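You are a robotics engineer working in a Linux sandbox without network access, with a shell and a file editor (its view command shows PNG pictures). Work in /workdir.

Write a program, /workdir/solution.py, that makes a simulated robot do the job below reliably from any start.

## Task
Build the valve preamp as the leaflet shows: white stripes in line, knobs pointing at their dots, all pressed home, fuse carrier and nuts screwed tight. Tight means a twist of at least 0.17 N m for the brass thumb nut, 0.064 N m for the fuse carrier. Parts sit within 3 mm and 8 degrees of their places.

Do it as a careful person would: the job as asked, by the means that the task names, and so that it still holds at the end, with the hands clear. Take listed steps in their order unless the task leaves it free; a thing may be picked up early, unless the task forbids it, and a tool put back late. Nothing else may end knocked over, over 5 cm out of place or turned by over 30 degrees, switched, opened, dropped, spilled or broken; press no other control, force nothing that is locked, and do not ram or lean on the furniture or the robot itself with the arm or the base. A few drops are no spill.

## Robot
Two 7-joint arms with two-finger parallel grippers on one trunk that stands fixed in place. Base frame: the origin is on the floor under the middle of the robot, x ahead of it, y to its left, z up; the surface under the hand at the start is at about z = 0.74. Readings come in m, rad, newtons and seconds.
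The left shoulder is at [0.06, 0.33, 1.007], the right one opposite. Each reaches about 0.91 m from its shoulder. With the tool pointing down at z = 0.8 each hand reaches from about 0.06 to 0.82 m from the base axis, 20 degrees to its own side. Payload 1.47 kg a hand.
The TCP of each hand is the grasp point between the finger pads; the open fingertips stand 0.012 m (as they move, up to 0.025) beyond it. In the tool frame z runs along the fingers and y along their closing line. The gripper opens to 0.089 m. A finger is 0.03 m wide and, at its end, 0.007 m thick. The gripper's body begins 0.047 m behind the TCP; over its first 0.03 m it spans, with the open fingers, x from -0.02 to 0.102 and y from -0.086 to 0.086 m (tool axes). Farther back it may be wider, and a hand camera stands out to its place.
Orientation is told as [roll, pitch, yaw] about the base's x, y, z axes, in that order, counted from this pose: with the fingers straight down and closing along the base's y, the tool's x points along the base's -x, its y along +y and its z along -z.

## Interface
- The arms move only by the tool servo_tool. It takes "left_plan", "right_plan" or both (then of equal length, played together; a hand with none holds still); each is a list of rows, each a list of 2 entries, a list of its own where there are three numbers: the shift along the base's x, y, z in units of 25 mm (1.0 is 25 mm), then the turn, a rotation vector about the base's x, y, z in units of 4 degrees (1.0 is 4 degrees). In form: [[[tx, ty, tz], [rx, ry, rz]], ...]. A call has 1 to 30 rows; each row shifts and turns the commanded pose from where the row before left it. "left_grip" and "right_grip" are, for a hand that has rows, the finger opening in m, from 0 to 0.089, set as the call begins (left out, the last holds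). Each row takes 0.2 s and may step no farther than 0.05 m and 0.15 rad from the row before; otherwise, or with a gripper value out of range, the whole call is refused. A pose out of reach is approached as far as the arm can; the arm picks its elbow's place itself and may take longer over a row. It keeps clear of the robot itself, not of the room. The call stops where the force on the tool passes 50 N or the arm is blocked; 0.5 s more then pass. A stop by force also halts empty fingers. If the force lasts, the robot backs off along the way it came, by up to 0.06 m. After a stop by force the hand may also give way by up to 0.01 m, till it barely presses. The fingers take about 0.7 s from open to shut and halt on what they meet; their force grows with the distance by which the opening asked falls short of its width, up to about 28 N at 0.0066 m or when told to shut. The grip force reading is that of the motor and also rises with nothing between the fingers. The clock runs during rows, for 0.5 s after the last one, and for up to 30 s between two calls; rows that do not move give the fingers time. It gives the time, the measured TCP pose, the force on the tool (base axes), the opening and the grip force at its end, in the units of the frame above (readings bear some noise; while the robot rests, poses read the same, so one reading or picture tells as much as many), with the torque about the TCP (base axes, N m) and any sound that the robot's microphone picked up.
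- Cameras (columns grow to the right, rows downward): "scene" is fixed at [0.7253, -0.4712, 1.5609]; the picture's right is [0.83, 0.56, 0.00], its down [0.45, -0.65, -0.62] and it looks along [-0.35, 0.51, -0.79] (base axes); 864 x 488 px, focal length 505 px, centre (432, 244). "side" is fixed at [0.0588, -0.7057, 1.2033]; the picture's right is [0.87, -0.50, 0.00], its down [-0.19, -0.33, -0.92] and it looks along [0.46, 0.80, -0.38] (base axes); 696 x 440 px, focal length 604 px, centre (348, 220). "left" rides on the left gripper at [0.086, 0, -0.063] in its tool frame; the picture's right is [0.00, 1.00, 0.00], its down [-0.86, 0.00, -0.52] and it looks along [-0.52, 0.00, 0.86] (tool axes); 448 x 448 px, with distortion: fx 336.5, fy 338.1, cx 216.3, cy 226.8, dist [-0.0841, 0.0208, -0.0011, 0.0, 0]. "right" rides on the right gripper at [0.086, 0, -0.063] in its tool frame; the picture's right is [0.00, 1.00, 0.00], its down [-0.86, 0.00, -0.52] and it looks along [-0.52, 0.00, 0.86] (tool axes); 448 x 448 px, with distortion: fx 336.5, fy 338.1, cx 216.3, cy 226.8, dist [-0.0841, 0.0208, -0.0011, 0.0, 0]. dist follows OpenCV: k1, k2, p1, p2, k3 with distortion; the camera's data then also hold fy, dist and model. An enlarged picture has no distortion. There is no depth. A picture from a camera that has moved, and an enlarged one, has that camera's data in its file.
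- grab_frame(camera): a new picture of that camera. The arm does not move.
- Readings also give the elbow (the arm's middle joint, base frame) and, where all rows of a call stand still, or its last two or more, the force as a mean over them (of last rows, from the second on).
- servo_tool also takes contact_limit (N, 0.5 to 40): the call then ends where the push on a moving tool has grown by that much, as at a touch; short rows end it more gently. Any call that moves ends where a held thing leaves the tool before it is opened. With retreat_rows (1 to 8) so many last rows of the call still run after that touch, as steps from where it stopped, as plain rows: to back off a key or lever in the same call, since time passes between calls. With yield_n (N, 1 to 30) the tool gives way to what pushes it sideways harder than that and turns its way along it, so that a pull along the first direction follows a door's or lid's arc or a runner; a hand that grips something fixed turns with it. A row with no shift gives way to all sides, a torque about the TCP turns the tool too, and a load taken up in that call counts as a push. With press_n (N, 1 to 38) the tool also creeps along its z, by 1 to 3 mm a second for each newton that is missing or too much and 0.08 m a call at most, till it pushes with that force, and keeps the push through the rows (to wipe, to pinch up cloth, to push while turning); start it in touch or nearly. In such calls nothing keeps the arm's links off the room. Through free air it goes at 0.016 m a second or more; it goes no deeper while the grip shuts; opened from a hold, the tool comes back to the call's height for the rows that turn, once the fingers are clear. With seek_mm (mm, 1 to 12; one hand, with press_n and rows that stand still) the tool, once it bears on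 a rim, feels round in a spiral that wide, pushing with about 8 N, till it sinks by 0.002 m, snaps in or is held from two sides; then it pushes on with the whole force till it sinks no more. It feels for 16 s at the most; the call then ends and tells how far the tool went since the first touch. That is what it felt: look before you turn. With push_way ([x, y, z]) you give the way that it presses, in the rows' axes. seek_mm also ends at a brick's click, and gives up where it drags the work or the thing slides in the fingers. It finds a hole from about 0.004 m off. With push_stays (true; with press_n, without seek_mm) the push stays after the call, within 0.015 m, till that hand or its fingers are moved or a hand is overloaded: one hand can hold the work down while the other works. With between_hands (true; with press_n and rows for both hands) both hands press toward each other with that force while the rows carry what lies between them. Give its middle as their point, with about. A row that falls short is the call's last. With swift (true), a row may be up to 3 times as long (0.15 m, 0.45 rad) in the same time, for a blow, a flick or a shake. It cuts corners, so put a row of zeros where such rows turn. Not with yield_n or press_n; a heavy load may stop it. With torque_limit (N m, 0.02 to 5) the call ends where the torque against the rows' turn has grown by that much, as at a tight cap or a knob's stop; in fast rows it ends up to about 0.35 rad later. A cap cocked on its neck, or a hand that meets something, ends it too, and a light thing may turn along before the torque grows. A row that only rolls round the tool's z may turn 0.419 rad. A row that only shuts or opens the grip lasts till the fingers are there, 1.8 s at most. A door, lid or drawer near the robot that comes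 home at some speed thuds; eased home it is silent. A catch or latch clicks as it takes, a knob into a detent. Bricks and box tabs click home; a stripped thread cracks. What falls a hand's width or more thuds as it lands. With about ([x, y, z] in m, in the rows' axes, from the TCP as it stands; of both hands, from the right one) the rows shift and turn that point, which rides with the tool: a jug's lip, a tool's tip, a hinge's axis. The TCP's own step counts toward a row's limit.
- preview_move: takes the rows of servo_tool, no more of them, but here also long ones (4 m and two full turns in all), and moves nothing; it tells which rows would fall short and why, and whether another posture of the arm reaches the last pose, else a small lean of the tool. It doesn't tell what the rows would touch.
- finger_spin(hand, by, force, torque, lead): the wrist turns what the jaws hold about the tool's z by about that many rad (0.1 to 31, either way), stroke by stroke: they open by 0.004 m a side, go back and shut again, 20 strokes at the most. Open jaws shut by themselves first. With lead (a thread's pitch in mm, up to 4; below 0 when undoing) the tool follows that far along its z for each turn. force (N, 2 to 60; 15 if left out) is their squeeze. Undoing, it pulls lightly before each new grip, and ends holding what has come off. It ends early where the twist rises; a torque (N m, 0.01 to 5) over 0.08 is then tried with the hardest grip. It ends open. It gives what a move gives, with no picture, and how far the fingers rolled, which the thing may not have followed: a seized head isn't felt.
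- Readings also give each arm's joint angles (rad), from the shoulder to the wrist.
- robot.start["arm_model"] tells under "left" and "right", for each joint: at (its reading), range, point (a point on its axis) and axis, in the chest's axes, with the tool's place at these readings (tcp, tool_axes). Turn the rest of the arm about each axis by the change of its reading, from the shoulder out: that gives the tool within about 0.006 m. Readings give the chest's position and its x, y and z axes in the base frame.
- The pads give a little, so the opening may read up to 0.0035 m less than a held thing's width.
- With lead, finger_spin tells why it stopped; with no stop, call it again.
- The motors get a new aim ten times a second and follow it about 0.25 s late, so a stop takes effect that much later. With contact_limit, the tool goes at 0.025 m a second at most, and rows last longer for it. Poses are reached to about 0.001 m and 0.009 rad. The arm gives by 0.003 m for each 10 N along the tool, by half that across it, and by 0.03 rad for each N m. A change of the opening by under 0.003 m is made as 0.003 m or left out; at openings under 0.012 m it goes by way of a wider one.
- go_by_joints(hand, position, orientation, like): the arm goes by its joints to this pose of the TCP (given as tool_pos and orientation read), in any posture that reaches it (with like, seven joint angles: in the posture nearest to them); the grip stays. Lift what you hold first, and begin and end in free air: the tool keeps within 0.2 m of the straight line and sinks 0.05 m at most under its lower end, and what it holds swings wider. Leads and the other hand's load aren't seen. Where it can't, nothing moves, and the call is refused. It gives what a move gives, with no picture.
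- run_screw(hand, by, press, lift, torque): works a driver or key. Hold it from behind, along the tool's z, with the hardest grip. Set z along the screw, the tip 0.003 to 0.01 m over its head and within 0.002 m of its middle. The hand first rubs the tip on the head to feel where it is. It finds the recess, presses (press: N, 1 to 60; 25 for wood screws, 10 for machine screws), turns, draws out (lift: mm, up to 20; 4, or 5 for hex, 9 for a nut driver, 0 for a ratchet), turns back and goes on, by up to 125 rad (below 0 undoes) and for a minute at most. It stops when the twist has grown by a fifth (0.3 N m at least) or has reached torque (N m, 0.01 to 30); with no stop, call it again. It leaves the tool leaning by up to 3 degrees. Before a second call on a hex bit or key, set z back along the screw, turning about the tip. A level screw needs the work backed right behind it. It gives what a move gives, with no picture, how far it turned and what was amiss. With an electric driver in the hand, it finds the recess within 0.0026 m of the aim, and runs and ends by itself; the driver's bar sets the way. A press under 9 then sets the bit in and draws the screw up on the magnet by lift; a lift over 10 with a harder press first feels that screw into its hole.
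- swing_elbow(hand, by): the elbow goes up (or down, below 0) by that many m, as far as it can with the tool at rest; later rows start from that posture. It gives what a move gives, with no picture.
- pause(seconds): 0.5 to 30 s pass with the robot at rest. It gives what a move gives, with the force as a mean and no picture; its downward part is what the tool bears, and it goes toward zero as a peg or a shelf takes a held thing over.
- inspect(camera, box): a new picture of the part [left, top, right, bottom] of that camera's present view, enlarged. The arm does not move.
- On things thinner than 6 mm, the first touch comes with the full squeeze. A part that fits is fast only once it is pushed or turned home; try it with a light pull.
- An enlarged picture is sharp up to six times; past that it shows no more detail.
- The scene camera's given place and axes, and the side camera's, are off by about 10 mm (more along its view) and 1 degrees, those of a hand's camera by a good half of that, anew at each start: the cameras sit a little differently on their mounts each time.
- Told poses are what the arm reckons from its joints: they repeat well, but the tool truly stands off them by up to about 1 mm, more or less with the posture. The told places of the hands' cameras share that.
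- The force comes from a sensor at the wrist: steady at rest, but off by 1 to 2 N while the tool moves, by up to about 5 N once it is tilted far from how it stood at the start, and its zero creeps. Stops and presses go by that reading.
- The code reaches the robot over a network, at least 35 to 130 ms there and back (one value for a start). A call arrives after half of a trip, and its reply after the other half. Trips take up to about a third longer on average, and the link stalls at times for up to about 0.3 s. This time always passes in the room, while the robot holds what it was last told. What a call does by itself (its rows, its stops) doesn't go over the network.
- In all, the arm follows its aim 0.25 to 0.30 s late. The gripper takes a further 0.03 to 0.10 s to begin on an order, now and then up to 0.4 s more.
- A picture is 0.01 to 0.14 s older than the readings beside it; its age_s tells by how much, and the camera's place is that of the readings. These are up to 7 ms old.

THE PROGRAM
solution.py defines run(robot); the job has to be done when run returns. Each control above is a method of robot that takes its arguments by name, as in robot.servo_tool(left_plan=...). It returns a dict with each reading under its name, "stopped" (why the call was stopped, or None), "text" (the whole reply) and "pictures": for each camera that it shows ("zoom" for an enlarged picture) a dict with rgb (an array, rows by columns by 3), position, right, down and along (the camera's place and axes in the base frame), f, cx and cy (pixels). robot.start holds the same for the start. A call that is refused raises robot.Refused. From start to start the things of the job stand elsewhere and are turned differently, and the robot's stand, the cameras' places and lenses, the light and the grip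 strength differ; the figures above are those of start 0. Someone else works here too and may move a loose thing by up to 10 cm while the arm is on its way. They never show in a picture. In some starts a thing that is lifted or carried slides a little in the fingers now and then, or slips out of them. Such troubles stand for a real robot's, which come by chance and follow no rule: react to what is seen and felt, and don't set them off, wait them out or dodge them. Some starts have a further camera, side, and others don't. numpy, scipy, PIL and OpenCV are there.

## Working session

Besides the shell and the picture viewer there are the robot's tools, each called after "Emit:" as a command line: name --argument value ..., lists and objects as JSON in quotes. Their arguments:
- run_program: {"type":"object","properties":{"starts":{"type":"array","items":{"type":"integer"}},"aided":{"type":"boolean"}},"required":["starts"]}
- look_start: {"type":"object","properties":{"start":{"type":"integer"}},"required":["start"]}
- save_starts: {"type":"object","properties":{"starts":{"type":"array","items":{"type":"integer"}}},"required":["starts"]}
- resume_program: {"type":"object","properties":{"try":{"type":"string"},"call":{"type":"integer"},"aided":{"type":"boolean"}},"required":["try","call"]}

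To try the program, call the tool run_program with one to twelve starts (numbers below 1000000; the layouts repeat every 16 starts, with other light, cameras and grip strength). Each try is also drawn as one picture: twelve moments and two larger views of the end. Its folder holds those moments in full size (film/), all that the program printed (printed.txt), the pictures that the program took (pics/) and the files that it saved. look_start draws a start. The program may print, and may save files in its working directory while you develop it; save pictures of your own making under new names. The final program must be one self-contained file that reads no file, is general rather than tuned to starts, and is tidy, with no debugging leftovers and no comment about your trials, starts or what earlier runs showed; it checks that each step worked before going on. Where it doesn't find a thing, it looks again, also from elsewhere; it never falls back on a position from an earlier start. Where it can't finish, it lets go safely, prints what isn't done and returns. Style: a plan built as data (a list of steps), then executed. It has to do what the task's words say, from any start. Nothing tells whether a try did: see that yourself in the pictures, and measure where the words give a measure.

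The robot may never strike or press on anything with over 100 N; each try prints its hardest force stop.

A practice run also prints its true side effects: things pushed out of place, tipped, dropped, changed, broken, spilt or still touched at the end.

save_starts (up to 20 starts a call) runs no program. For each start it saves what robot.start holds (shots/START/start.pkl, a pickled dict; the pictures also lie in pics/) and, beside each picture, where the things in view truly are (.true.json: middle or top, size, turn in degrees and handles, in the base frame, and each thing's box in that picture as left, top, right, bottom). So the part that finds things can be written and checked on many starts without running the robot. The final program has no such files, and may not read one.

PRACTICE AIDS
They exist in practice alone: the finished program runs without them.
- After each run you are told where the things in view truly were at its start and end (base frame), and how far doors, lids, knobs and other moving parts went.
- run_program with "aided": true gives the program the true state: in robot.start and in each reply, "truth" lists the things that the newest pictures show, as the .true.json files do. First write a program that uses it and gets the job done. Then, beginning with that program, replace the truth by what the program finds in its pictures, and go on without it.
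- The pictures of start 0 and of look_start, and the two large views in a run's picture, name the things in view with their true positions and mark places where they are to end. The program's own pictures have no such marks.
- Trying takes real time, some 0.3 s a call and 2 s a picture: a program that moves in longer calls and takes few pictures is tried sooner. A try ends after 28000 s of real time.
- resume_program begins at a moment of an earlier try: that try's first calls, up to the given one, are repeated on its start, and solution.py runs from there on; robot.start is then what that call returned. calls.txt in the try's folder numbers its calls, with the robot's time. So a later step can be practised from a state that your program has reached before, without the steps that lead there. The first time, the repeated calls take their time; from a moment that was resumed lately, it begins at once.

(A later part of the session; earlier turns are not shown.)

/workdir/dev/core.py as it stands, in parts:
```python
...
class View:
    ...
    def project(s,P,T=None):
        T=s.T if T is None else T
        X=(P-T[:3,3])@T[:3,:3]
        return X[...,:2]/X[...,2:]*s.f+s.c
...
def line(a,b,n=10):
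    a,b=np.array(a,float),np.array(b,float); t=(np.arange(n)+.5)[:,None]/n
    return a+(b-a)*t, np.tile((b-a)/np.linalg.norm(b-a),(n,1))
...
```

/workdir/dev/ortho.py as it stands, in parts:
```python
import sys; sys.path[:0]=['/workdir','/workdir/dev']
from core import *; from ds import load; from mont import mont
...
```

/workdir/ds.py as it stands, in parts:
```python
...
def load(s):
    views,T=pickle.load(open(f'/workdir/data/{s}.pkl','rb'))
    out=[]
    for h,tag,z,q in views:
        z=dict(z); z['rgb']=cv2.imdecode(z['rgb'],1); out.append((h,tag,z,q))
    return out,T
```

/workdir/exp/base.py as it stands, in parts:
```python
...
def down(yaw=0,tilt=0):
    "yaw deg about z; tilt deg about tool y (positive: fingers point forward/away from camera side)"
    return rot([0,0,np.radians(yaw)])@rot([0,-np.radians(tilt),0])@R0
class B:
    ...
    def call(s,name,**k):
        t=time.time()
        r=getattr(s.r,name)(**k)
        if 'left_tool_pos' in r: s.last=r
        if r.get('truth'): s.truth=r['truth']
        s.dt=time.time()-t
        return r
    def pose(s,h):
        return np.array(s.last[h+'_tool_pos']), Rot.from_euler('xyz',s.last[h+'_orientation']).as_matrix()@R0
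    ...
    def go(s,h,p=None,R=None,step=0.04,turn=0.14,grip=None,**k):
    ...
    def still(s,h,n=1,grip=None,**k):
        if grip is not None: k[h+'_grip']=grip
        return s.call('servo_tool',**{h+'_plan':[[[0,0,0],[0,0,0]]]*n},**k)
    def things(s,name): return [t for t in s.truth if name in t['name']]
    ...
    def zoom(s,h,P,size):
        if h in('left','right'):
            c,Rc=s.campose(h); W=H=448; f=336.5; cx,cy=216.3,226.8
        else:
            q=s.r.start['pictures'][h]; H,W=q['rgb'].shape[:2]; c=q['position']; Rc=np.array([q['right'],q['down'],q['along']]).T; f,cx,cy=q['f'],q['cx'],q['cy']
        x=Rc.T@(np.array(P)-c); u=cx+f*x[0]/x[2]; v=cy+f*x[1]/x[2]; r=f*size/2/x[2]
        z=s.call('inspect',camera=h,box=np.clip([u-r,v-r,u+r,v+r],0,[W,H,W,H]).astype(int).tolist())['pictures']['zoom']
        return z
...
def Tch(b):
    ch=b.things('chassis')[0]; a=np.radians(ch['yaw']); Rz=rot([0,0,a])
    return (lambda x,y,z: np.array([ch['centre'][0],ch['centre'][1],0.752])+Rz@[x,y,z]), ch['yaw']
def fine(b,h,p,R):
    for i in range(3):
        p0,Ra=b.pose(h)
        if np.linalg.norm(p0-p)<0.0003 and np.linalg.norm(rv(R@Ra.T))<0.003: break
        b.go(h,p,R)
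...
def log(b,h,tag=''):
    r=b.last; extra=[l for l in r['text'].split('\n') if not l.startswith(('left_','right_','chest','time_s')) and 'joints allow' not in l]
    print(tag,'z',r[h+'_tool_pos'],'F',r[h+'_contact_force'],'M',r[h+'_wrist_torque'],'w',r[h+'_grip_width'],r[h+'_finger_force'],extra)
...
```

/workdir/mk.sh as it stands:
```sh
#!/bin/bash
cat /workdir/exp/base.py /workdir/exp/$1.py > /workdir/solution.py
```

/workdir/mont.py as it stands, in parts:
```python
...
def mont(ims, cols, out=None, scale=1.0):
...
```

View /workdir/v/a.png

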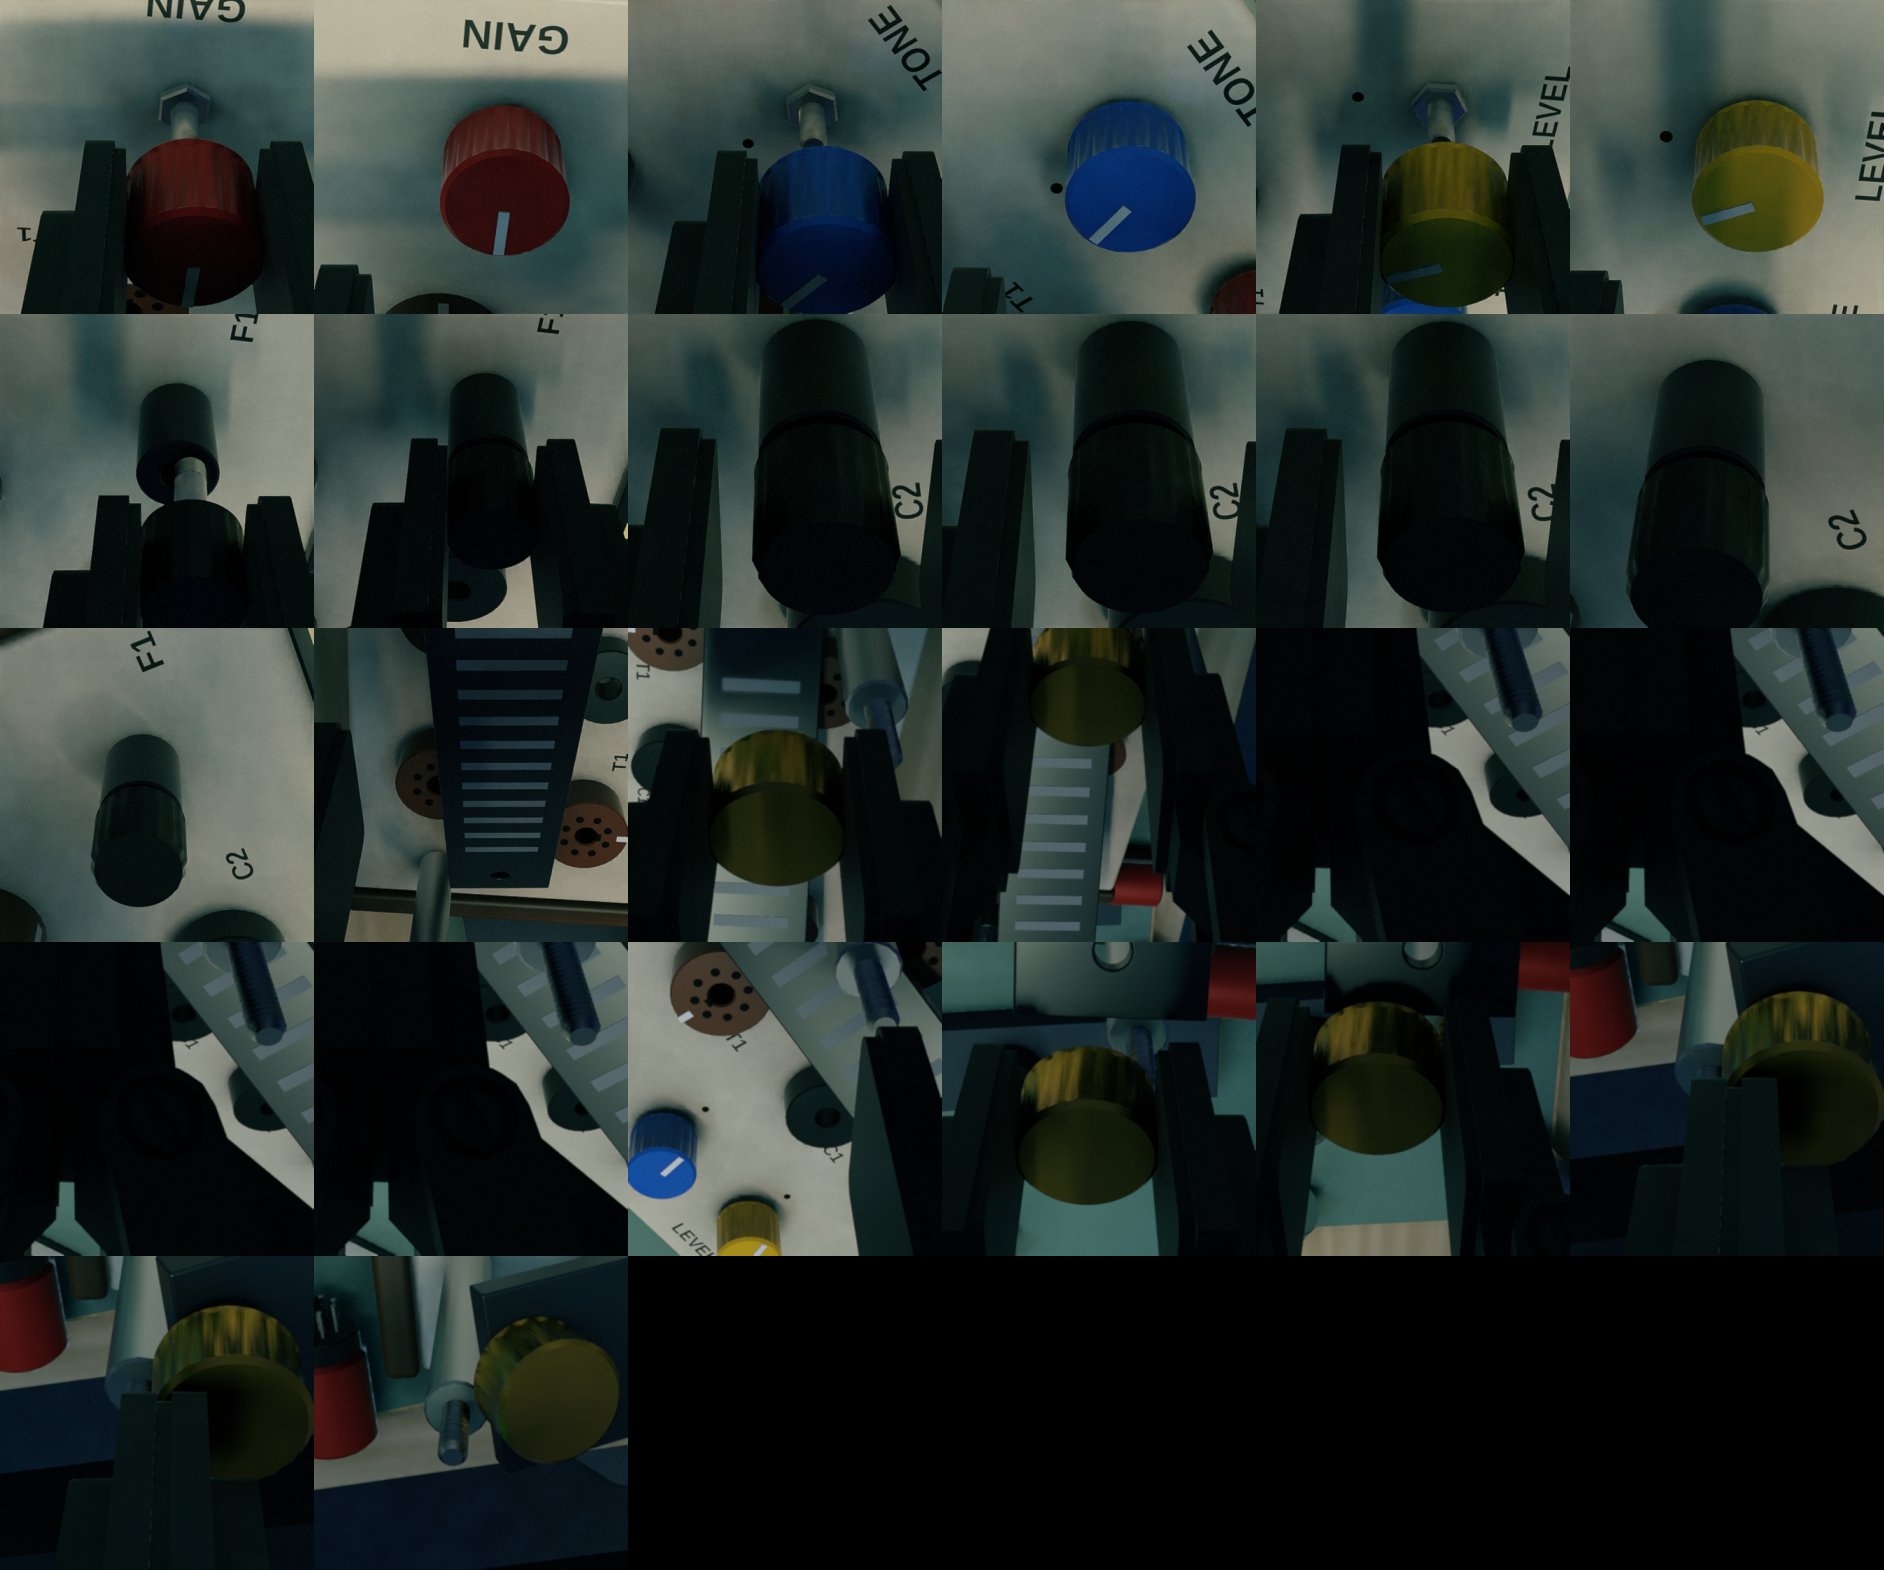

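```bash
cd /workdir && ls runs/012_start6/film | head -20; grep -n "spin\|seek" runs/012_start6/calls.txt | cut -c1-200 | head -20; cat runs/012_start6/pics/$(ls runs/012_start6/pics | grep true | head -1) 2>/dev/null | head -c 600; python3 - <<'E'
import json
print(json.dumps(json.load(open('/workdir/shots/6/pics/000_scene.true.json')))[:1500])
E
```

```text
00_0s.png
01_20s.png
02_47s.png
03_68s.png
04_87s.png
05_113s.png
06_142s.png
07_190s.png
08_241s.png
09_290s.png
10_358s.png
11_421s.png
104:104 178.7 s finger_spin
106:106 189.8 s finger_spin
108:108 201.0 s finger_spin
110:110 228.0 s finger_spin
165:165 336.7 s finger_spin
167:167 338.9 s finger_spin
169:169 341.1 s finger_spin
171:171 343.3 s finger_spin
201:201 410.8 s finger_spin
203:203 413.0 s finger_spin
{"time_s": 0.0, "things": [{"name": "preamp chassis", "centre": [0.441, 0.048, 0.834], "size": [0.304, 0.194, 0.165], "yaw": 86.0, "tilt": 0, "foot_top_z": [0.752, 0.917], "box": [321, 147, 474, 330]}, {"name": "black valve guard", "centre": [0.508, -0.285, 0.766], "size": [0.272, 0.04, 0.008], "yaw": 4.0, "tilt": 0, "foot_top_z": [0.762, 0.77], "box": [242, 143, 361, 194]}, {"name": "small valve", "centre": [0.432, 0.291, 0.791], "size": [0.031, 0.031, 0.073], "yaw": -86.0, "tilt": 0, "foot_top_z": [0.755, 0.828], "box": [452, 317, 471, 350]}, {"name": "small valve", "centre": [0.571, 0.3, 0.791], "size": [0.031, 0.031, 0.073], "yaw": -86.0, "tilt": 0, "foot_top_z": [0.755, 0.828], "box": [379, 356, 399, 390]}, {"name": "large valve", "centre": [0.501, 0.296, 0.799], "size": [0.033, 0.033, 0.089], "yaw": -86.0, "tilt": 0, "foot_top_z": [0.755, 0.844], "box": [416, 329, 437, 369]}, {"name": "red input transformer", "centre": [0.338, 0.242, 0.769], "size": [0.034, 0.034, 0.059], "yaw": -92.0, "tilt": 90, "foot_top_z":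 [0.752, 0.786], "box": [477, 287, 510, 312]}, {"name": "blue capacitor", "centre": [0.459, -0.148, 0.793], "size": [0.03, 0.03, 0.054], "yaw": -86.0, "tilt": 0, "foot_top_z": [0.765, 0.82], "box": [337, 173, 353, 197]}, {"name": "screening can", "centre": [0.302, 0.415, 0.771], "size": [0.038, 0.038, 0.083], "yaw": 129.0, "tilt": 90, "foot_top_z": [0.752, 0.79], "box": [540, 347, 596, 386]}, {"name": "brass thumb nut", "centre": [0.381, 0.373, 0.76], "size": [0.0
```

View /workdir/runs/012_start6/film.png

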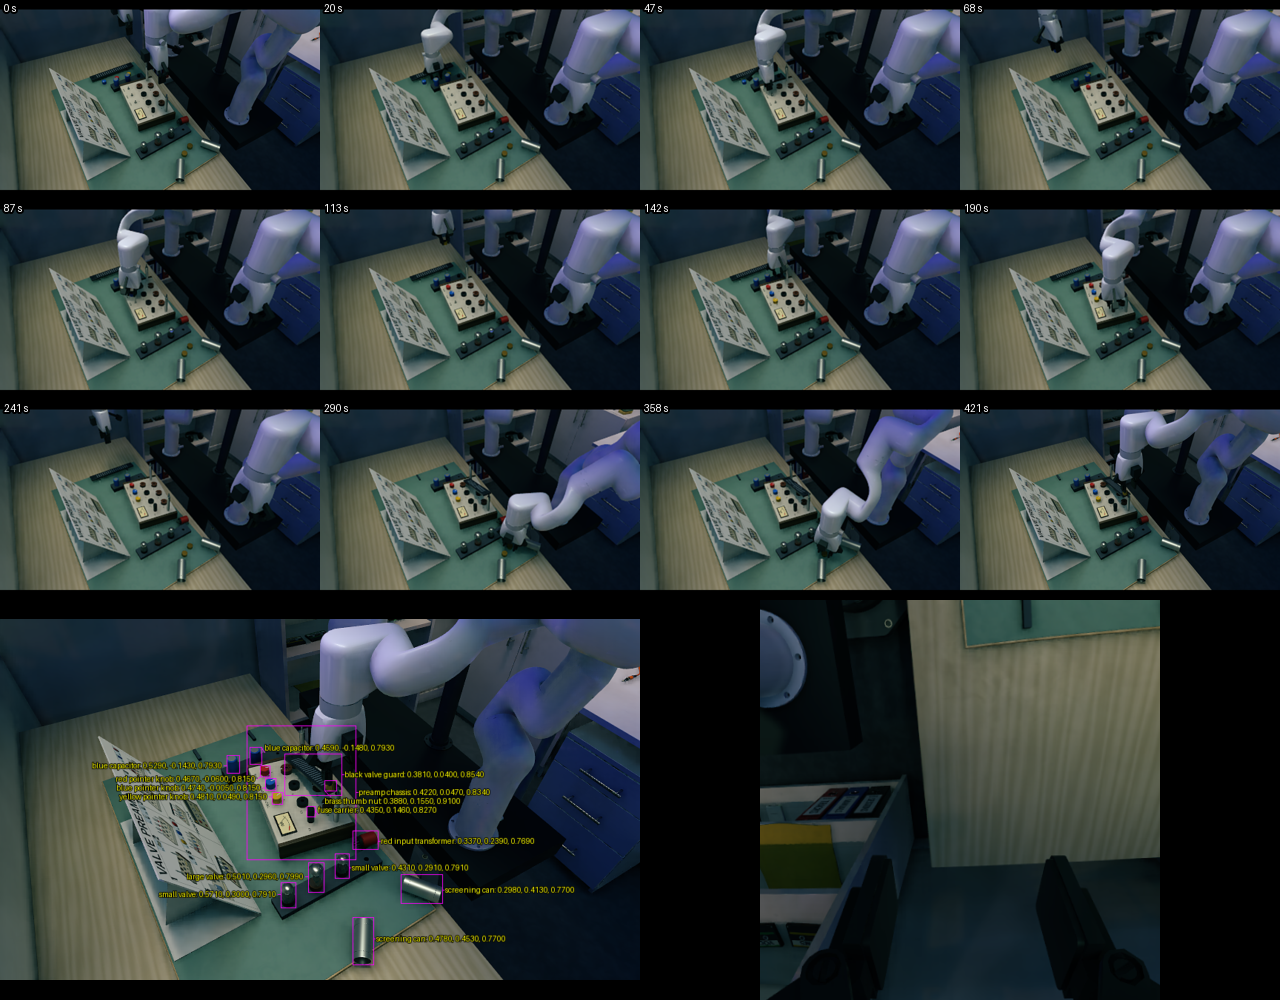

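```bash
cd /workdir && sed -n 96,106p runs/012_start6/calls.txt; cat > exp/e7.py <<'E'
def tw(b,h,deg,n=1,**k):
    b.call('servo_tool',**{h+'_plan':[[[0,0,0],[0,0,deg/4/n]]]*n+[[[0,0,0],[0,0,0]]]*2},**k); log(b,h,'turn %g yaw %.1f'%(deg,np.degrees(b.last[h+'_orientation'][2])))
def mv(b,h,dz):
    b.call('servo_tool',**{h+'_plan':[[[0,0,dz/25],[0,0,0]]]+[[[0,0,0],[0,0,0]]]*2}); log(b,h,'move %g'%dz)
def run(robot):
    b=B(robot); b.verbose=False; h='right'
    for d in (1,1,1,-1,-1,-1): mv(b,h,d)
    for d in (-3,-3,-3,-3,-3,-3): tw(b,h,d)
    for d in (1,1,1,-1,-1,-1): mv(b,h,d)
    for d in (10,10,20,20): tw(b,h,d,3)
    for d in (1,1,1,-1,-1,-1): mv(b,h,d)
E
./mk.sh e7
```

```text
96 155.1 s servo_tool
97 155.9 s servo_tool
98 156.7 s servo_tool
99 156.8 s inspect
100 158.6 s servo_tool
101 166.1 s servo_tool
102 166.2 s inspect
103 167.0 s servo_tool
104 178.7 s finger_spin
105 178.8 s inspect
106 189.8 s finger_spin
```

Emit:
resume_program --try "012_start6" --call 101 --aided true

```text
start 6: the program ran to its end; ended at 202 s after 28 calls; force stops 0; side effects: preamp fuse is still touched; picture: runs/013_start6/film.png
truly, at the start (base frame, m): preamp chassis middle [0.441, 0.048, 0.834], turned 86.0 degrees; black valve guard middle [0.508, -0.285, 0.766], turned 4.0 degrees; small valve middle [0.432, 0.291, 0.791], turned -86.0 degrees; small valve middle [0.571, 0.3, 0.791], turned -86.0 degrees; large valve middle [0.501, 0.296, 0.799], turned -86.0 degrees; red input transformer middle [0.338, 0.242, 0.769], turned -92.0 degrees; blue capacitor middle [0.459, -0.148, 0.793], turned -86.0 degrees; screening can middle [0.302, 0.415, 0.771], turned 129.0 degrees; brass thumb nut middle [0.381, 0.373, 0.76], turned 8.0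 degrees; blue capacitor middle [0.529, -0.143, 0.793], turned -86.0 degrees; screening can middle [0.482, 0.45, 0.771], turned 58.0 degrees; brass thumb nut middle [0.423, 0.393, 0.76], turned 75.0 degrees; fuse carrier middle [0.389, -0.152, 0.774], turned -86.0 degrees; red pointer knob middle [0.505, -0.214, 0.761], turned -4.0 degrees; blue pointer knob middle [0.582, -0.217, 0.761], turned -41.0 degrees; yellow pointer knob middle [0.427, -0.216, 0.761], turned -69.0 degrees
truly, at the end (base frame, m): preamp chassis middle [0.433, 0.045, 0.834], turned 83.0 degrees; black valve guard middle [0.508, -0.285, 0.766], turned 4.0 degrees; small valve middle [0.431, 0.291, 0.791], turned -86.0 degrees; small valve middle [0.571, 0.3, 0.791], turned -86.0 degrees; large valve middle [0.501, 0.296, 0.799], turned -86.0 degrees; red input transformer middle [0.337, 0.24, 0.769], turned -96.0 degrees; blue capacitor middle [0.459, -0.148, 0.793], turned -86.0 degrees; screening can middle [0.298, 0.413, 0.77], turned -145.0 degrees; brass thumb nut middle [0.381, 0.373, 0.76], turned 8.0 degrees; blue capacitor middle [0.529, -0.143, 0.793], turned -86.0 degrees; screening can middle [0.478, 0.453, 0.77], turned 143.0 degrees; brass thumb nut middle [0.423, 0.393, 0.76], turned 75.0 degrees; fuse carrier middle [0.446, 0.144, 0.827], turned -92.0 degrees; red pointer knob middle [0.478, -0.062, 0.815], turned 82.0 degrees; blue pointer knob middle [0.485, -0.007, 0.815], turned 96.0 degrees; yellow pointer knob middle [0.492, 0.047, 0.815], turned 107.0 degrees
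.3] M [-0.09, 0.02, -0.01] w 0.0189 28.4 []
move -1 z [0.4456, 0.1451, 0.8604] F [-0.1, -0.1, -0.5] M [-0.02, 0.0, -0.01] w 0.0189 27.8 []
move -1 z [0.4456, 0.1449, 0.8593] F [-0.5, -0.2, -0.6] M [0.0, -0.06, 0.0] w 0.0189 27.5 []
move -1 z [0.4457, 0.1447, 0.8584] F [-0.1, 0.3, 0.1] M [-0.05, -0.01, -0.02] w 0.0189 28.2 []
turn -3 yaw -93.2 z [0.4457, 0.1447, 0.8584] F [-0.4, 0.1, -0.1] M [-0.03, -0.04, -0.01] w 0.0189 27.7 []
turn -3 yaw -96.3 z [0.4458, 0.1446, 0.8584] F [-0.1, 0.0, -0.5] M [-0.02, 0.0, 0.0] w 0.0189 27.9 []
turn -3 yaw -99.3 z [0.4459, 0.1445, 0.8584] F [-0.3, 0.1, -0.4] M [-0.03, -0.03, -0.01] w 0.0189 27.8 []
turn -3 yaw -102.2 z [0.4458, 0.1446, 0.8584] F [-0.3, -0.2, -0.3] M [0.0, -0.02, -0.01] w 0.0189 28.5 []
turn -3 yaw -105.1 z [0.446, 0.1446, 0.8584] F [0.0, -0.1, 0.1] M [-0.07, 0.05, -0.01] w 0.0189 27.6 []
turn -3 yaw -106.3 z [0.4458, 0.1442, 0.8584] F [-1.5, -4.2, 0.4] M [0.75, -0.23, 0.95] w 0.0189 27.5 []
move 1 z [0.4456, 0.1442, 0.8584] F [-1.2, -3.0, -1.2] M [0.59, -0.42, 0.79] w 0.0189 28.1 []
move 1 z [0.4456, 0.1442, 0.8584] F [-0.4, -3.1, -5.2] M [1.03, -0.5, 1.17] w 0.0189 27.6 []
move 1 z [0.446, 0.145, 0.8624] F [-0.3, 0.0, -0.4] M [-0.04, -0.03, -0.01] w 0.0189 27.4 []
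move -1 z [0.446, 0.1449, 0.861] F [0.3, -0.2, 0.3] M [0.01, 0.03, -0.01] w 0.0189 27.6 []
move -1 z [0.446, 0.145, 0.8608] F [-0.4, -0.1, 1.8] M [0.03, 0.05, 0.01] w 0.0189 27.6 []
move -1 z [0.4463, 0.1448, 0.8607] F [-0.2, -0.7, 3.7] M [0.07, 0.19, 0.05] w 0.0189 27.9 []
turn 10 yaw -98.9 z [0.4459, 0.1448, 0.8584] F [-0.5, -0.2, 0.4] M [-0.03, -0.02, -0.26] w 0.0189 28.0 []
turn 10 yaw -88.3 z [0.4458, 0.1448, 0.8584] F [-0.5, -0.3, 0.0] M [-0.01, -0.04, -0.17] w 0.0189 27.8 []
turn 20 yaw -68.4 z [0.4456, 0.1449, 0.8583] F [-0.6, -0.7, -0.1] M [-0.01, 0.02, -0.26] w 0.0189 27.8 []
turn 20 yaw -48.1 z [0.445, 0.145, 0.8583] F [-3.3, -0.8, 0.4] M [-0.03, 0.15, -0.2] w 0.0185 28.5 []
move 1 z [0.445, 0.1449, 0.8583] F [-1.3, 2.5, -2.4] M [-0.08, 0.17, -0.14] w 0.0185 28.1 []
move 1 z [0.4452, 0.1449, 0.8602] F [-3.9, -0.8, -0.4] M [-0.03, 0.03, -0.01] w 0.0185 28.1 []
move 1 z [0.4455, 0.1447, 0.8617] F [-1.2, 0.2, -0.4] M [-0.01, -0.02, -0.01] w 0.0185 28.0 []
move -1 z [0.4454, 0.1449, 0.8606] F [-0.5, 0.3, -0.4] M [-0.03, -0.02, 0.0] w 0.0185 27.8 []
move -1 z [0.4453, 0.1448, 0.8595] F [-0.8, 0.4, -0.3] M [-0.06, -0.04, -0.01] w 0.0185 27.5 []
move -1 z [0.4452, 0.1449, 0.8584] F [-0.4, 0.2, -0.6] M [-0.03, -0.03, -0.01] w 0.0185 27.2 []
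```

```bash
cd /workdir && ls runs | tr '\n' ' '; cat exp/e3.py; ls runs/008*/pics runs/009*/pics | head -40
```

```text
002_start2 004_start1 005_start1 006_start0 006_start1 006_start2 006_start3 007_start10 007_start11 007_start12 007_start13 007_start14 007_start15 007_start4 007_start5 007_start6 007_start7 007_start8 007_start9 008_start0 009_start0 010_start13 011_start7 012_start6 013_start6 def run(robot):
    b=B(robot); b.verbose=False
    c=np.array(robot.start['pictures']['side']['position'])
    P=np.array([0.42,-0.36,0.90]); d=P+[0,0,.07]-c; az=np.degrees(np.arctan2(d[1],d[0])); el=np.degrees(np.arctan2(-d[2],np.hypot(*d[:2]))); out=[]
    b.go('left',[0.4,0.45,1.1]); b.go('right',P+[0,0,.1])
    for yaw,w in ((180,0.089),(180,0.03),(90,0.03),(180,0.0)):
        R=down(az,-el*0.9)@rot([0,0,np.radians(yaw)])
        if yaw==180 and w>0.05: b.go('right',P,down(az,-el*0.9)@rot([0,0,np.radians(90)]))
        b.go('right',P,R,grip=w); b.still('right',3); print(b.last['right_joint angles'])
        z=b.zoom('side',P-R[:,2]*0.075,0.22); out.append((z,b.pose('right'),b.last['right_grip_width']))
    z=b.zoom('side',P-R[:,2]*0.15,0.5); out.append((z,b.pose('right'),b.last['right_grip_width']))
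    pickle.dump(out,open('g.pkl','wb'))
    ch=b.things('chassis')[0]; C=np.array(ch['centre']); a=np.radians(ch['yaw']); X=np.array([np.cos(a),np.sin(a),0]); Y=np.array([-X[1],X[0],0])
    b.go('right',[0.42,-0.3,1.0],down(-60)); R=down(ch['yaw']-180)
    Q=C+Y*0.12-X*0.03; b.go('right',[Q[0],Q[1],1.0],R)
    for tip in (0.004,0.008,0.012,0.02,0.03,0.04):
        Q[2]=0.802-tip+0.0245; b.go('right',Q+Y*0.01,R)
        r=b.go('right',Q-Y*0.025,R,step=0.001,contact_limit=2)
        p,_=b.pose('right'); print('tip depth',tip,'dist',(p-C)@Y-0.095,r['right_contact_force'],r['right_wrist_torque'])
        b.go('right',Q+Y*0.01,R)
runs/008_start0/pics:
000_left.json
000_left.png
000_right.json
000_right.png
000_scene.json
000_scene.png
000_side.json
000_side.png
005_zoom.json
005_zoom.png
008_zoom.json
008_zoom.png
012_zoom.json
012_zoom.png
016_zoom.json
016_zoom.png
017_zoom.json
017_zoom.png

runs/009_start0/pics:
000_left.json
000_left.png
000_right.json
000_right.png
000_scene.json
000_scene.png
000_side.json
000_side.png
007_zoom.json
007_zoom.png
011_zoom.json
011_zoom.png
015_zoom.json
015_zoom.png
018_zoom.json
018_zoom.png
019_zoom.json
019_zoom.png
```

```bash
cd /workdir && python3 - <<'E'
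import sys,pickle; sys.path[:0]=['/workdir','/workdir/dev']
from core import *; from mont import mont
G=pickle.load(open('runs/009_start0/g.pkl','rb')); ims=[]
for k,(z,(p,R),w) in enumerate(G[:4]):
    v=View(z,'side'); res=0.0004
    a=np.arange(-.12,.12,res); zz=np.arange(-.2,.04,res); A,Z=np.meshgrid(a,zz)
    P=p+(A[...,None]*R[:,0 if k==2 else 1]+Z[...,None]*R[:,2])
    uv=v.project(P).astype(np.float32); im=cv2.remap(v.rgb,uv[...,0],uv[...,1],cv2.INTER_CUBIC)[...,::-1]
    im=(255*(im/255.)**.5).astype(np.uint8).copy()
    for t in range(-12,13,2):
        u=int((t*.01+.12)/res); cv2.line(im,(u,0),(u,600),(0,255,255) if t else (0,0,255),1) if t%4==0 else None; cv2.putText(im,str(t),(u-8,12),0,.4,(0,255,0))
    for t in range(-20,4,2):
        u=int((t*.01+.2)/res); cv2.line(im,(0,u),(600,u),(0,255,255),1) if t%4==0 else None; cv2.putText(im,str(t),(2,u+4),0,.4,(0,255,0))
    cv2.putText(im,'w=%.3f'%w,(480,590),0,.6,(0,255,0)); ims.append(im)
mont(ims,2,'v/a.png')
E
```

```text
(no output)
```

View /workdir/v/a.png

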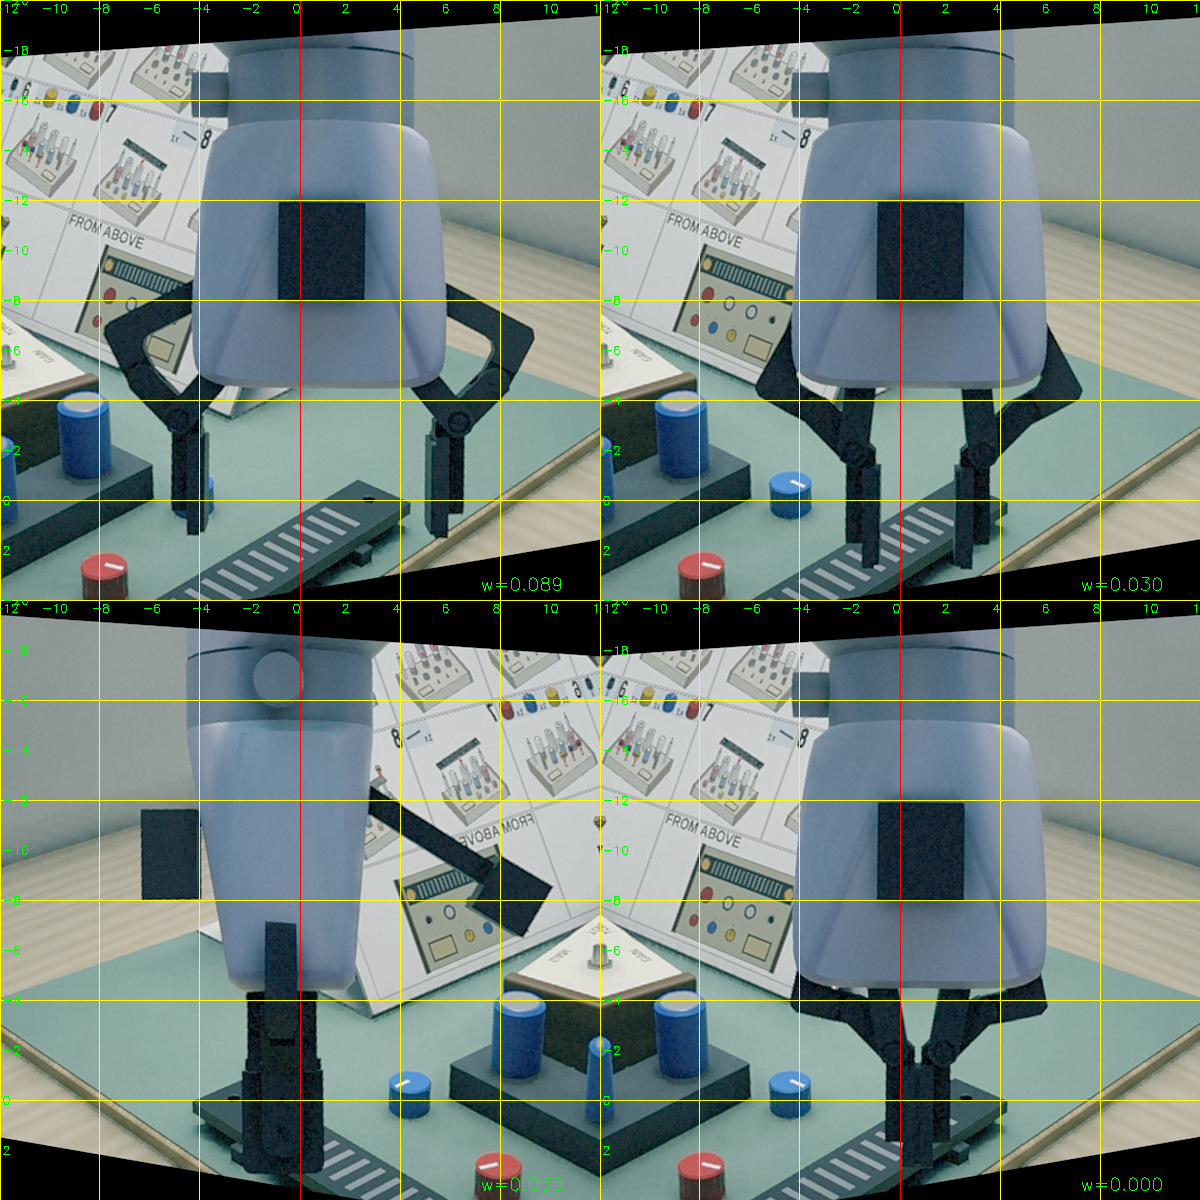

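```bash
cd /workdir
cat > exp/e8.py <<'E'
YAW={'left':0,'right':0}
def turn(b,h,yaw):
    while abs(yaw-YAW[h])>1e-6:
        YAW[h]+=np.clip(yaw-YAW[h],-120,120); b.go(h,None,down(YAW[h]))
def trav(b,h,p,yaw,z=1.0):
    p0,_=b.pose(h); b.go(h,[p0[0],p0[1],z]); b.go(h,[p[0],p[1],z]); turn(b,h,yaw); b.go(h,p+[0,0,.01],down(yaw)); b.go(h,p,down(yaw)); fine(b,h,p,down(yaw))
def pk(b,h,P,yaw,w):
    b.still(h,1,grip=w+0.016); trav(b,h,P,yaw); b.still(h,3,grip=0); log(b,h,'grasp'); return abs(b.last[h+'_grip_width']-w)<.004
def seek(b,h,Q,n=25,mm=4):
    b.go(h,Q-[0,0,0.02],step=0.001,contact_limit=3); log(b,h,'touch')
    b.still(h,3,press_n=n,seek_mm=mm); log(b,h,'seek')
def tr(b,h,name):
    b.call('grab_frame',camera='scene'); b.call('grab_frame',camera=h); print('TRUTH',[(t['centre'],t['yaw'],t['tilt'],t['foot_top_z']) for t in b.things(name)])
def leave(b,h,w,P,name):
    b.still(h,3,grip=w); log(b,h,'open'); b.go(h,b.pose(h)[0]+[0,0,0.05]); b.zoom(h,P,0.06); tr(b,h,name)
def tw(b,h,deg,n=1,**k):
    b.call('servo_tool',**{h+'_plan':[[[0,0,0],[0,0,deg/4/n]]]*n+[[[0,0,0],[0,0,0]]]*2},**k); log(b,h,'turn %g yaw %.1f'%(deg,np.degrees(b.last[h+'_orientation'][2])))
def run(robot):
    b=B(robot); b.verbose=False; ch,cy=Tch(b); T=b.truth
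    th=lambda n:[t for t in T if n in t['name']]
    b.go('left',[0.33,0.5,1.1],down(0)); h='right'; b.go(h,None,down(0))
    t=th('fuse')[0]; P=np.array([*t['centre'][:2],0.793+0.011])
    pk(b,h,P,-270,0.019); Q=ch(.1,0,.074+P[2]-0.755+0.004); trav(b,h,Q,-158); seek(b,h,Q,8,3); b.zoom(h,ch(.1,0,.08),0.04)
    for k in range(5):
        for i in range(6):
            tw(b,h,-15,3,press_n=4,torque_limit=0.12)
            if b.last['stopped']: break
        tr(b,h,'fuse'); b.zoom(h,ch(.1,0,.08),0.04)
        if b.last['stopped']: break
        b.still(h,3,grip=0.028); b.go(h,None,down(-158)); b.still(h,3,grip=0); log(b,h,'regrip')
    leave(b,h,0.03,ch(.1,0,.08),'fuse'); YAW[h]=np.degrees(b.last[h+'_orientation'][2])%360-360
    t=th('guard')[0]; P=np.array([*t['centre'][:2],0.757+0.024])
    pk(b,h,P,t['yaw'],0.04); Q=ch(0,.058,.165+P[2]-0.762+0.004); trav(b,h,Q,cy-180,1.02); log(b,h,'above')
    seek(b,h,Q,10,4); leave(b,h,0.06,ch(0,.058,.15),'guard')
    b.go(h,[0.33,-0.45,1.1]); h='left'
    for t,x in zip(th('nut'),(-.12,.12)):
        P=np.array([*t['centre'][:2],0.752+0.029])
        if not pk(b,h,P,30,0.025): continue
        Q=ch(x,.058,.165+0.029+0.004); trav(b,h,Q,270); b.zoom(h,ch(x,.058,.165),0.06); seek(b,h,Q,8,3); b.zoom(h,ch(x,.058,.165),0.06)
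        if x<0:
            for tq in (0.2,0.2,0.3,0.5):
                r=b.call('finger_spin',hand=h,by=31,torque=tq,lead=1.0); log(b,h,'spin %g'%tq); tr(b,h,'nut'); b.zoom(h,ch(x,.058,.16),0.05)
        else:
          for k in range(12):
            for i in range(4):
                tw(b,h,-60,6,press_n=4,torque_limit=0.25)
                if b.last['stopped']: break
            tr(b,h,'nut'); b.zoom(h,ch(x,.058,.16),0.05)
            if b.last['stopped']: break
            b.still(h,3,grip=0.035); tw(b,h,240,12); b.still(h,3,grip=0); log(b,h,'regrip')
        leave(b,h,0.04,ch(x,.058,.16),'nut'); b.go(h,[0.4,0.2,1.0]); b.go(h,None,down(135)); YAW[h]=135
E
./mk.sh e8
```

```text
(no output)
```

Emit:
run_program --starts '[6]' --aided true

```text
start 6: the program ran to its end; ended at 614 s after 267 calls; force stops 0; side effects: none; picture: runs/014_start6/film.png
truly, at the start (base frame, m): preamp chassis middle [0.441, 0.048, 0.834], turned 86.0 degrees; black valve guard middle [0.508, -0.285, 0.766], turned 4.0 degrees; small valve middle [0.432, 0.291, 0.791], turned -86.0 degrees; small valve middle [0.571, 0.3, 0.791], turned -86.0 degrees; large valve middle [0.501, 0.296, 0.799], turned -86.0 degrees; red input transformer middle [0.338, 0.242, 0.769], turned -92.0 degrees; blue capacitor middle [0.459, -0.148, 0.793], turned -86.0 degrees; screening can middle [0.302, 0.415, 0.771], turned 129.0 degrees; brass thumb nut middle [0.381, 0.373, 0.76], turned 8.0 degrees; blue capacitor middle [0.529, -0.143, 0.793], turned -86.0 degrees; screening can middle [0.482, 0.45, 0.771], turned 58.0 degrees; brass thumb nut middle [0.423, 0.393, 0.76], turned 75.0 degrees; fuse carrier middle [0.389, -0.152, 0.774], turned -86.0 degrees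; red pointer knob middle [0.505, -0.214, 0.761], turned -4.0 degrees; blue pointer knob middle [0.582, -0.217, 0.761], turned -41.0 degrees; yellow pointer knob middle [0.427, -0.216, 0.761], turned -69.0 degrees
truly, at the end (base frame, m): preamp chassis middle [0.439, 0.048, 0.834], turned 85.0 degrees; black valve guard middle [0.381, 0.054, 0.902], turned -95.0 degrees; small valve middle [0.432, 0.291, 0.791], turned -86.0 degrees; small valve middle [0.571, 0.3, 0.791], turned -86.0 degrees; large valve middle [0.502, 0.296, 0.799], turned -86.0 degrees; red input transformer middle [0.338, 0.239, 0.769], turned -96.0 degrees; blue capacitor middle [0.459, -0.148, 0.793], turned -86.0 degrees; screening can middle [0.298, 0.412, 0.77], turned -145.0 degrees; brass thumb nut middle [0.372, -0.069, 0.914], turned -134.0 degrees; blue capacitor middle [0.529, -0.143, 0.793], turned -86.0 degrees; screening can middle [0.479, 0.452, 0.77], turned 145.0 degrees; brass thumb nut middle [0.392, 0.174, 0.914], turned -58.0 degrees; fuse carrier middle [0.448, 0.148, 0.826], turned 104.0 degrees; red pointer knob middle [0.505, -0.214, 0.761], turned -4.0 degrees; blue pointer knob middle [0.582, -0.217, 0.761], turned -41.0 degrees; yellow pointer knob middle [0.428, -0.216, 0.761], turned -69.0 degrees
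.8 []
turn -60 yaw 90.4 z [0.3923, 0.1742, 0.9317] F [-0.7, -0.6, 3.7] M [0.07, -0.08, 0.03] w 0.0248 27.7 []
turn -60 yaw 30.3 z [0.3921, 0.1743, 0.9318] F [-0.6, -0.3, 3.8] M [0.08, -0.11, 0.01] w 0.0248 28.2 []
TRUTH [([0.372, -0.069, 0.914], -134.0, 0, [0.906, 0.922]), ([0.392, 0.174, 0.915], 76.0, 0, [0.907, 0.923])]
turn 240 yaw -89.6 z [0.3917, 0.1749, 0.9312] F [-0.4, -0.5, 0.5] M [0.07, -0.05, 0.01] w 0.0353 0.1 []
regrip z [0.3925, 0.175, 0.9317] F [-0.9, -0.3, 3.1] M [0.09, -0.09, 0.02] w 0.0244 28.0 []
turn -60 yaw -149.6 z [0.3927, 0.1748, 0.9317] F [-1.0, 0.1, 3.0] M [0.09, -0.02, 0.03] w 0.0244 27.9 []
turn -60 yaw 150.3 z [0.3927, 0.1745, 0.9317] F [-1.4, 0.1, 5.4] M [0.13, -0.01, 0.01] w 0.0244 27.6 []
turn -60 yaw 90.3 z [0.3923, 0.1745, 0.9317] F [-0.5, -0.2, 3.4] M [0.11, -0.04, 0.02] w 0.0244 27.8 []
turn -60 yaw 30.2 z [0.3921, 0.1746, 0.9317] F [-1.7, -0.2, 5.5] M [0.12, -0.04, 0.02] w 0.0244 27.9 []
TRUTH [([0.372, -0.069, 0.914], -134.0, 0, [0.906, 0.922]), ([0.392, 0.174, 0.915], -165.0, 0, [0.907, 0.923])]
turn 240 yaw -89.3 z [0.392, 0.1746, 0.9312] F [0.7, -1.6, 3.0] M [0.09, -0.15, -0.01] w 0.0349 0.7 []
regrip z [0.3921, 0.1748, 0.9316] F [-1.2, -0.7, 4.8] M [0.11, -0.1, -0.01] w 0.0244 28.0 []
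turn -60 yaw -149.3 z [0.3922, 0.1748, 0.9316] F [-0.6, -1.5, 3.6] M [0.12, -0.03, 0.03] w 0.0244 27.9 []
turn -60 yaw 150.6 z [0.3923, 0.1746, 0.9316] F [-0.4, -1.0, 4.1] M [0.06, -0.06, 0.03] w 0.0244 28.4 []
turn -60 yaw 90.4 z [0.3921, 0.1744, 0.9317] F [-0.6, -1.0, 3.9] M [0.09, -0.1, 0.02] w 0.0244 27.9 []
turn -60 yaw 30.2 z [0.392, 0.1746, 0.9317] F [-0.1, -0.5, 3.7] M [0.02, -0.06, 0.04] w 0.0244 27.8 []
TRUTH [([0.372, -0.069, 0.914], -134.0, 0, [0.906, 0.922]), ([0.392, 0.174, 0.914], -44.0, 0, [0.906, 0.922])]
turn 240 yaw -89.4 z [0.3919, 0.1744, 0.9309] F [-0.5, -2.2, 3.7] M [0.06, -0.11, -0.03] w 0.0344 0.4 []
regrip z [0.3922, 0.1745, 0.9318] F [-0.4, -0.6, 5.7] M [0.11, 0.06, -0.04] w 0.0248 28.1 []
turn -60 yaw -127.8 z [0.3925, 0.1749, 0.9319] F [-0.9, -0.9, 2.5] M [0.07, -0.11, -0.16] w 0.0248 28.0 ['stopped in row 5 (left hand): the torque grew by the amount asked; the commanded pose is now the measured one']
TRUTH [([0.372, -0.069, 0.914], -134.0, 0, [0.906, 0.922]), ([0.392, 0.174, 0.914], -58.0, 0, [0.906, 0.922])]
open z [0.3926, 0.175, 0.9319] F [-0.3, -0.7, 0.2] M [0.11, -0.04, 0.01] w 0.0403 0.1 []
TRUTH [([0.372, -0.069, 0.914], -134.0, 0, [0.906, 0.922]), ([0.392, 0.174, 0.914], -58.0, 0, [0.906, 0.922])]
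```

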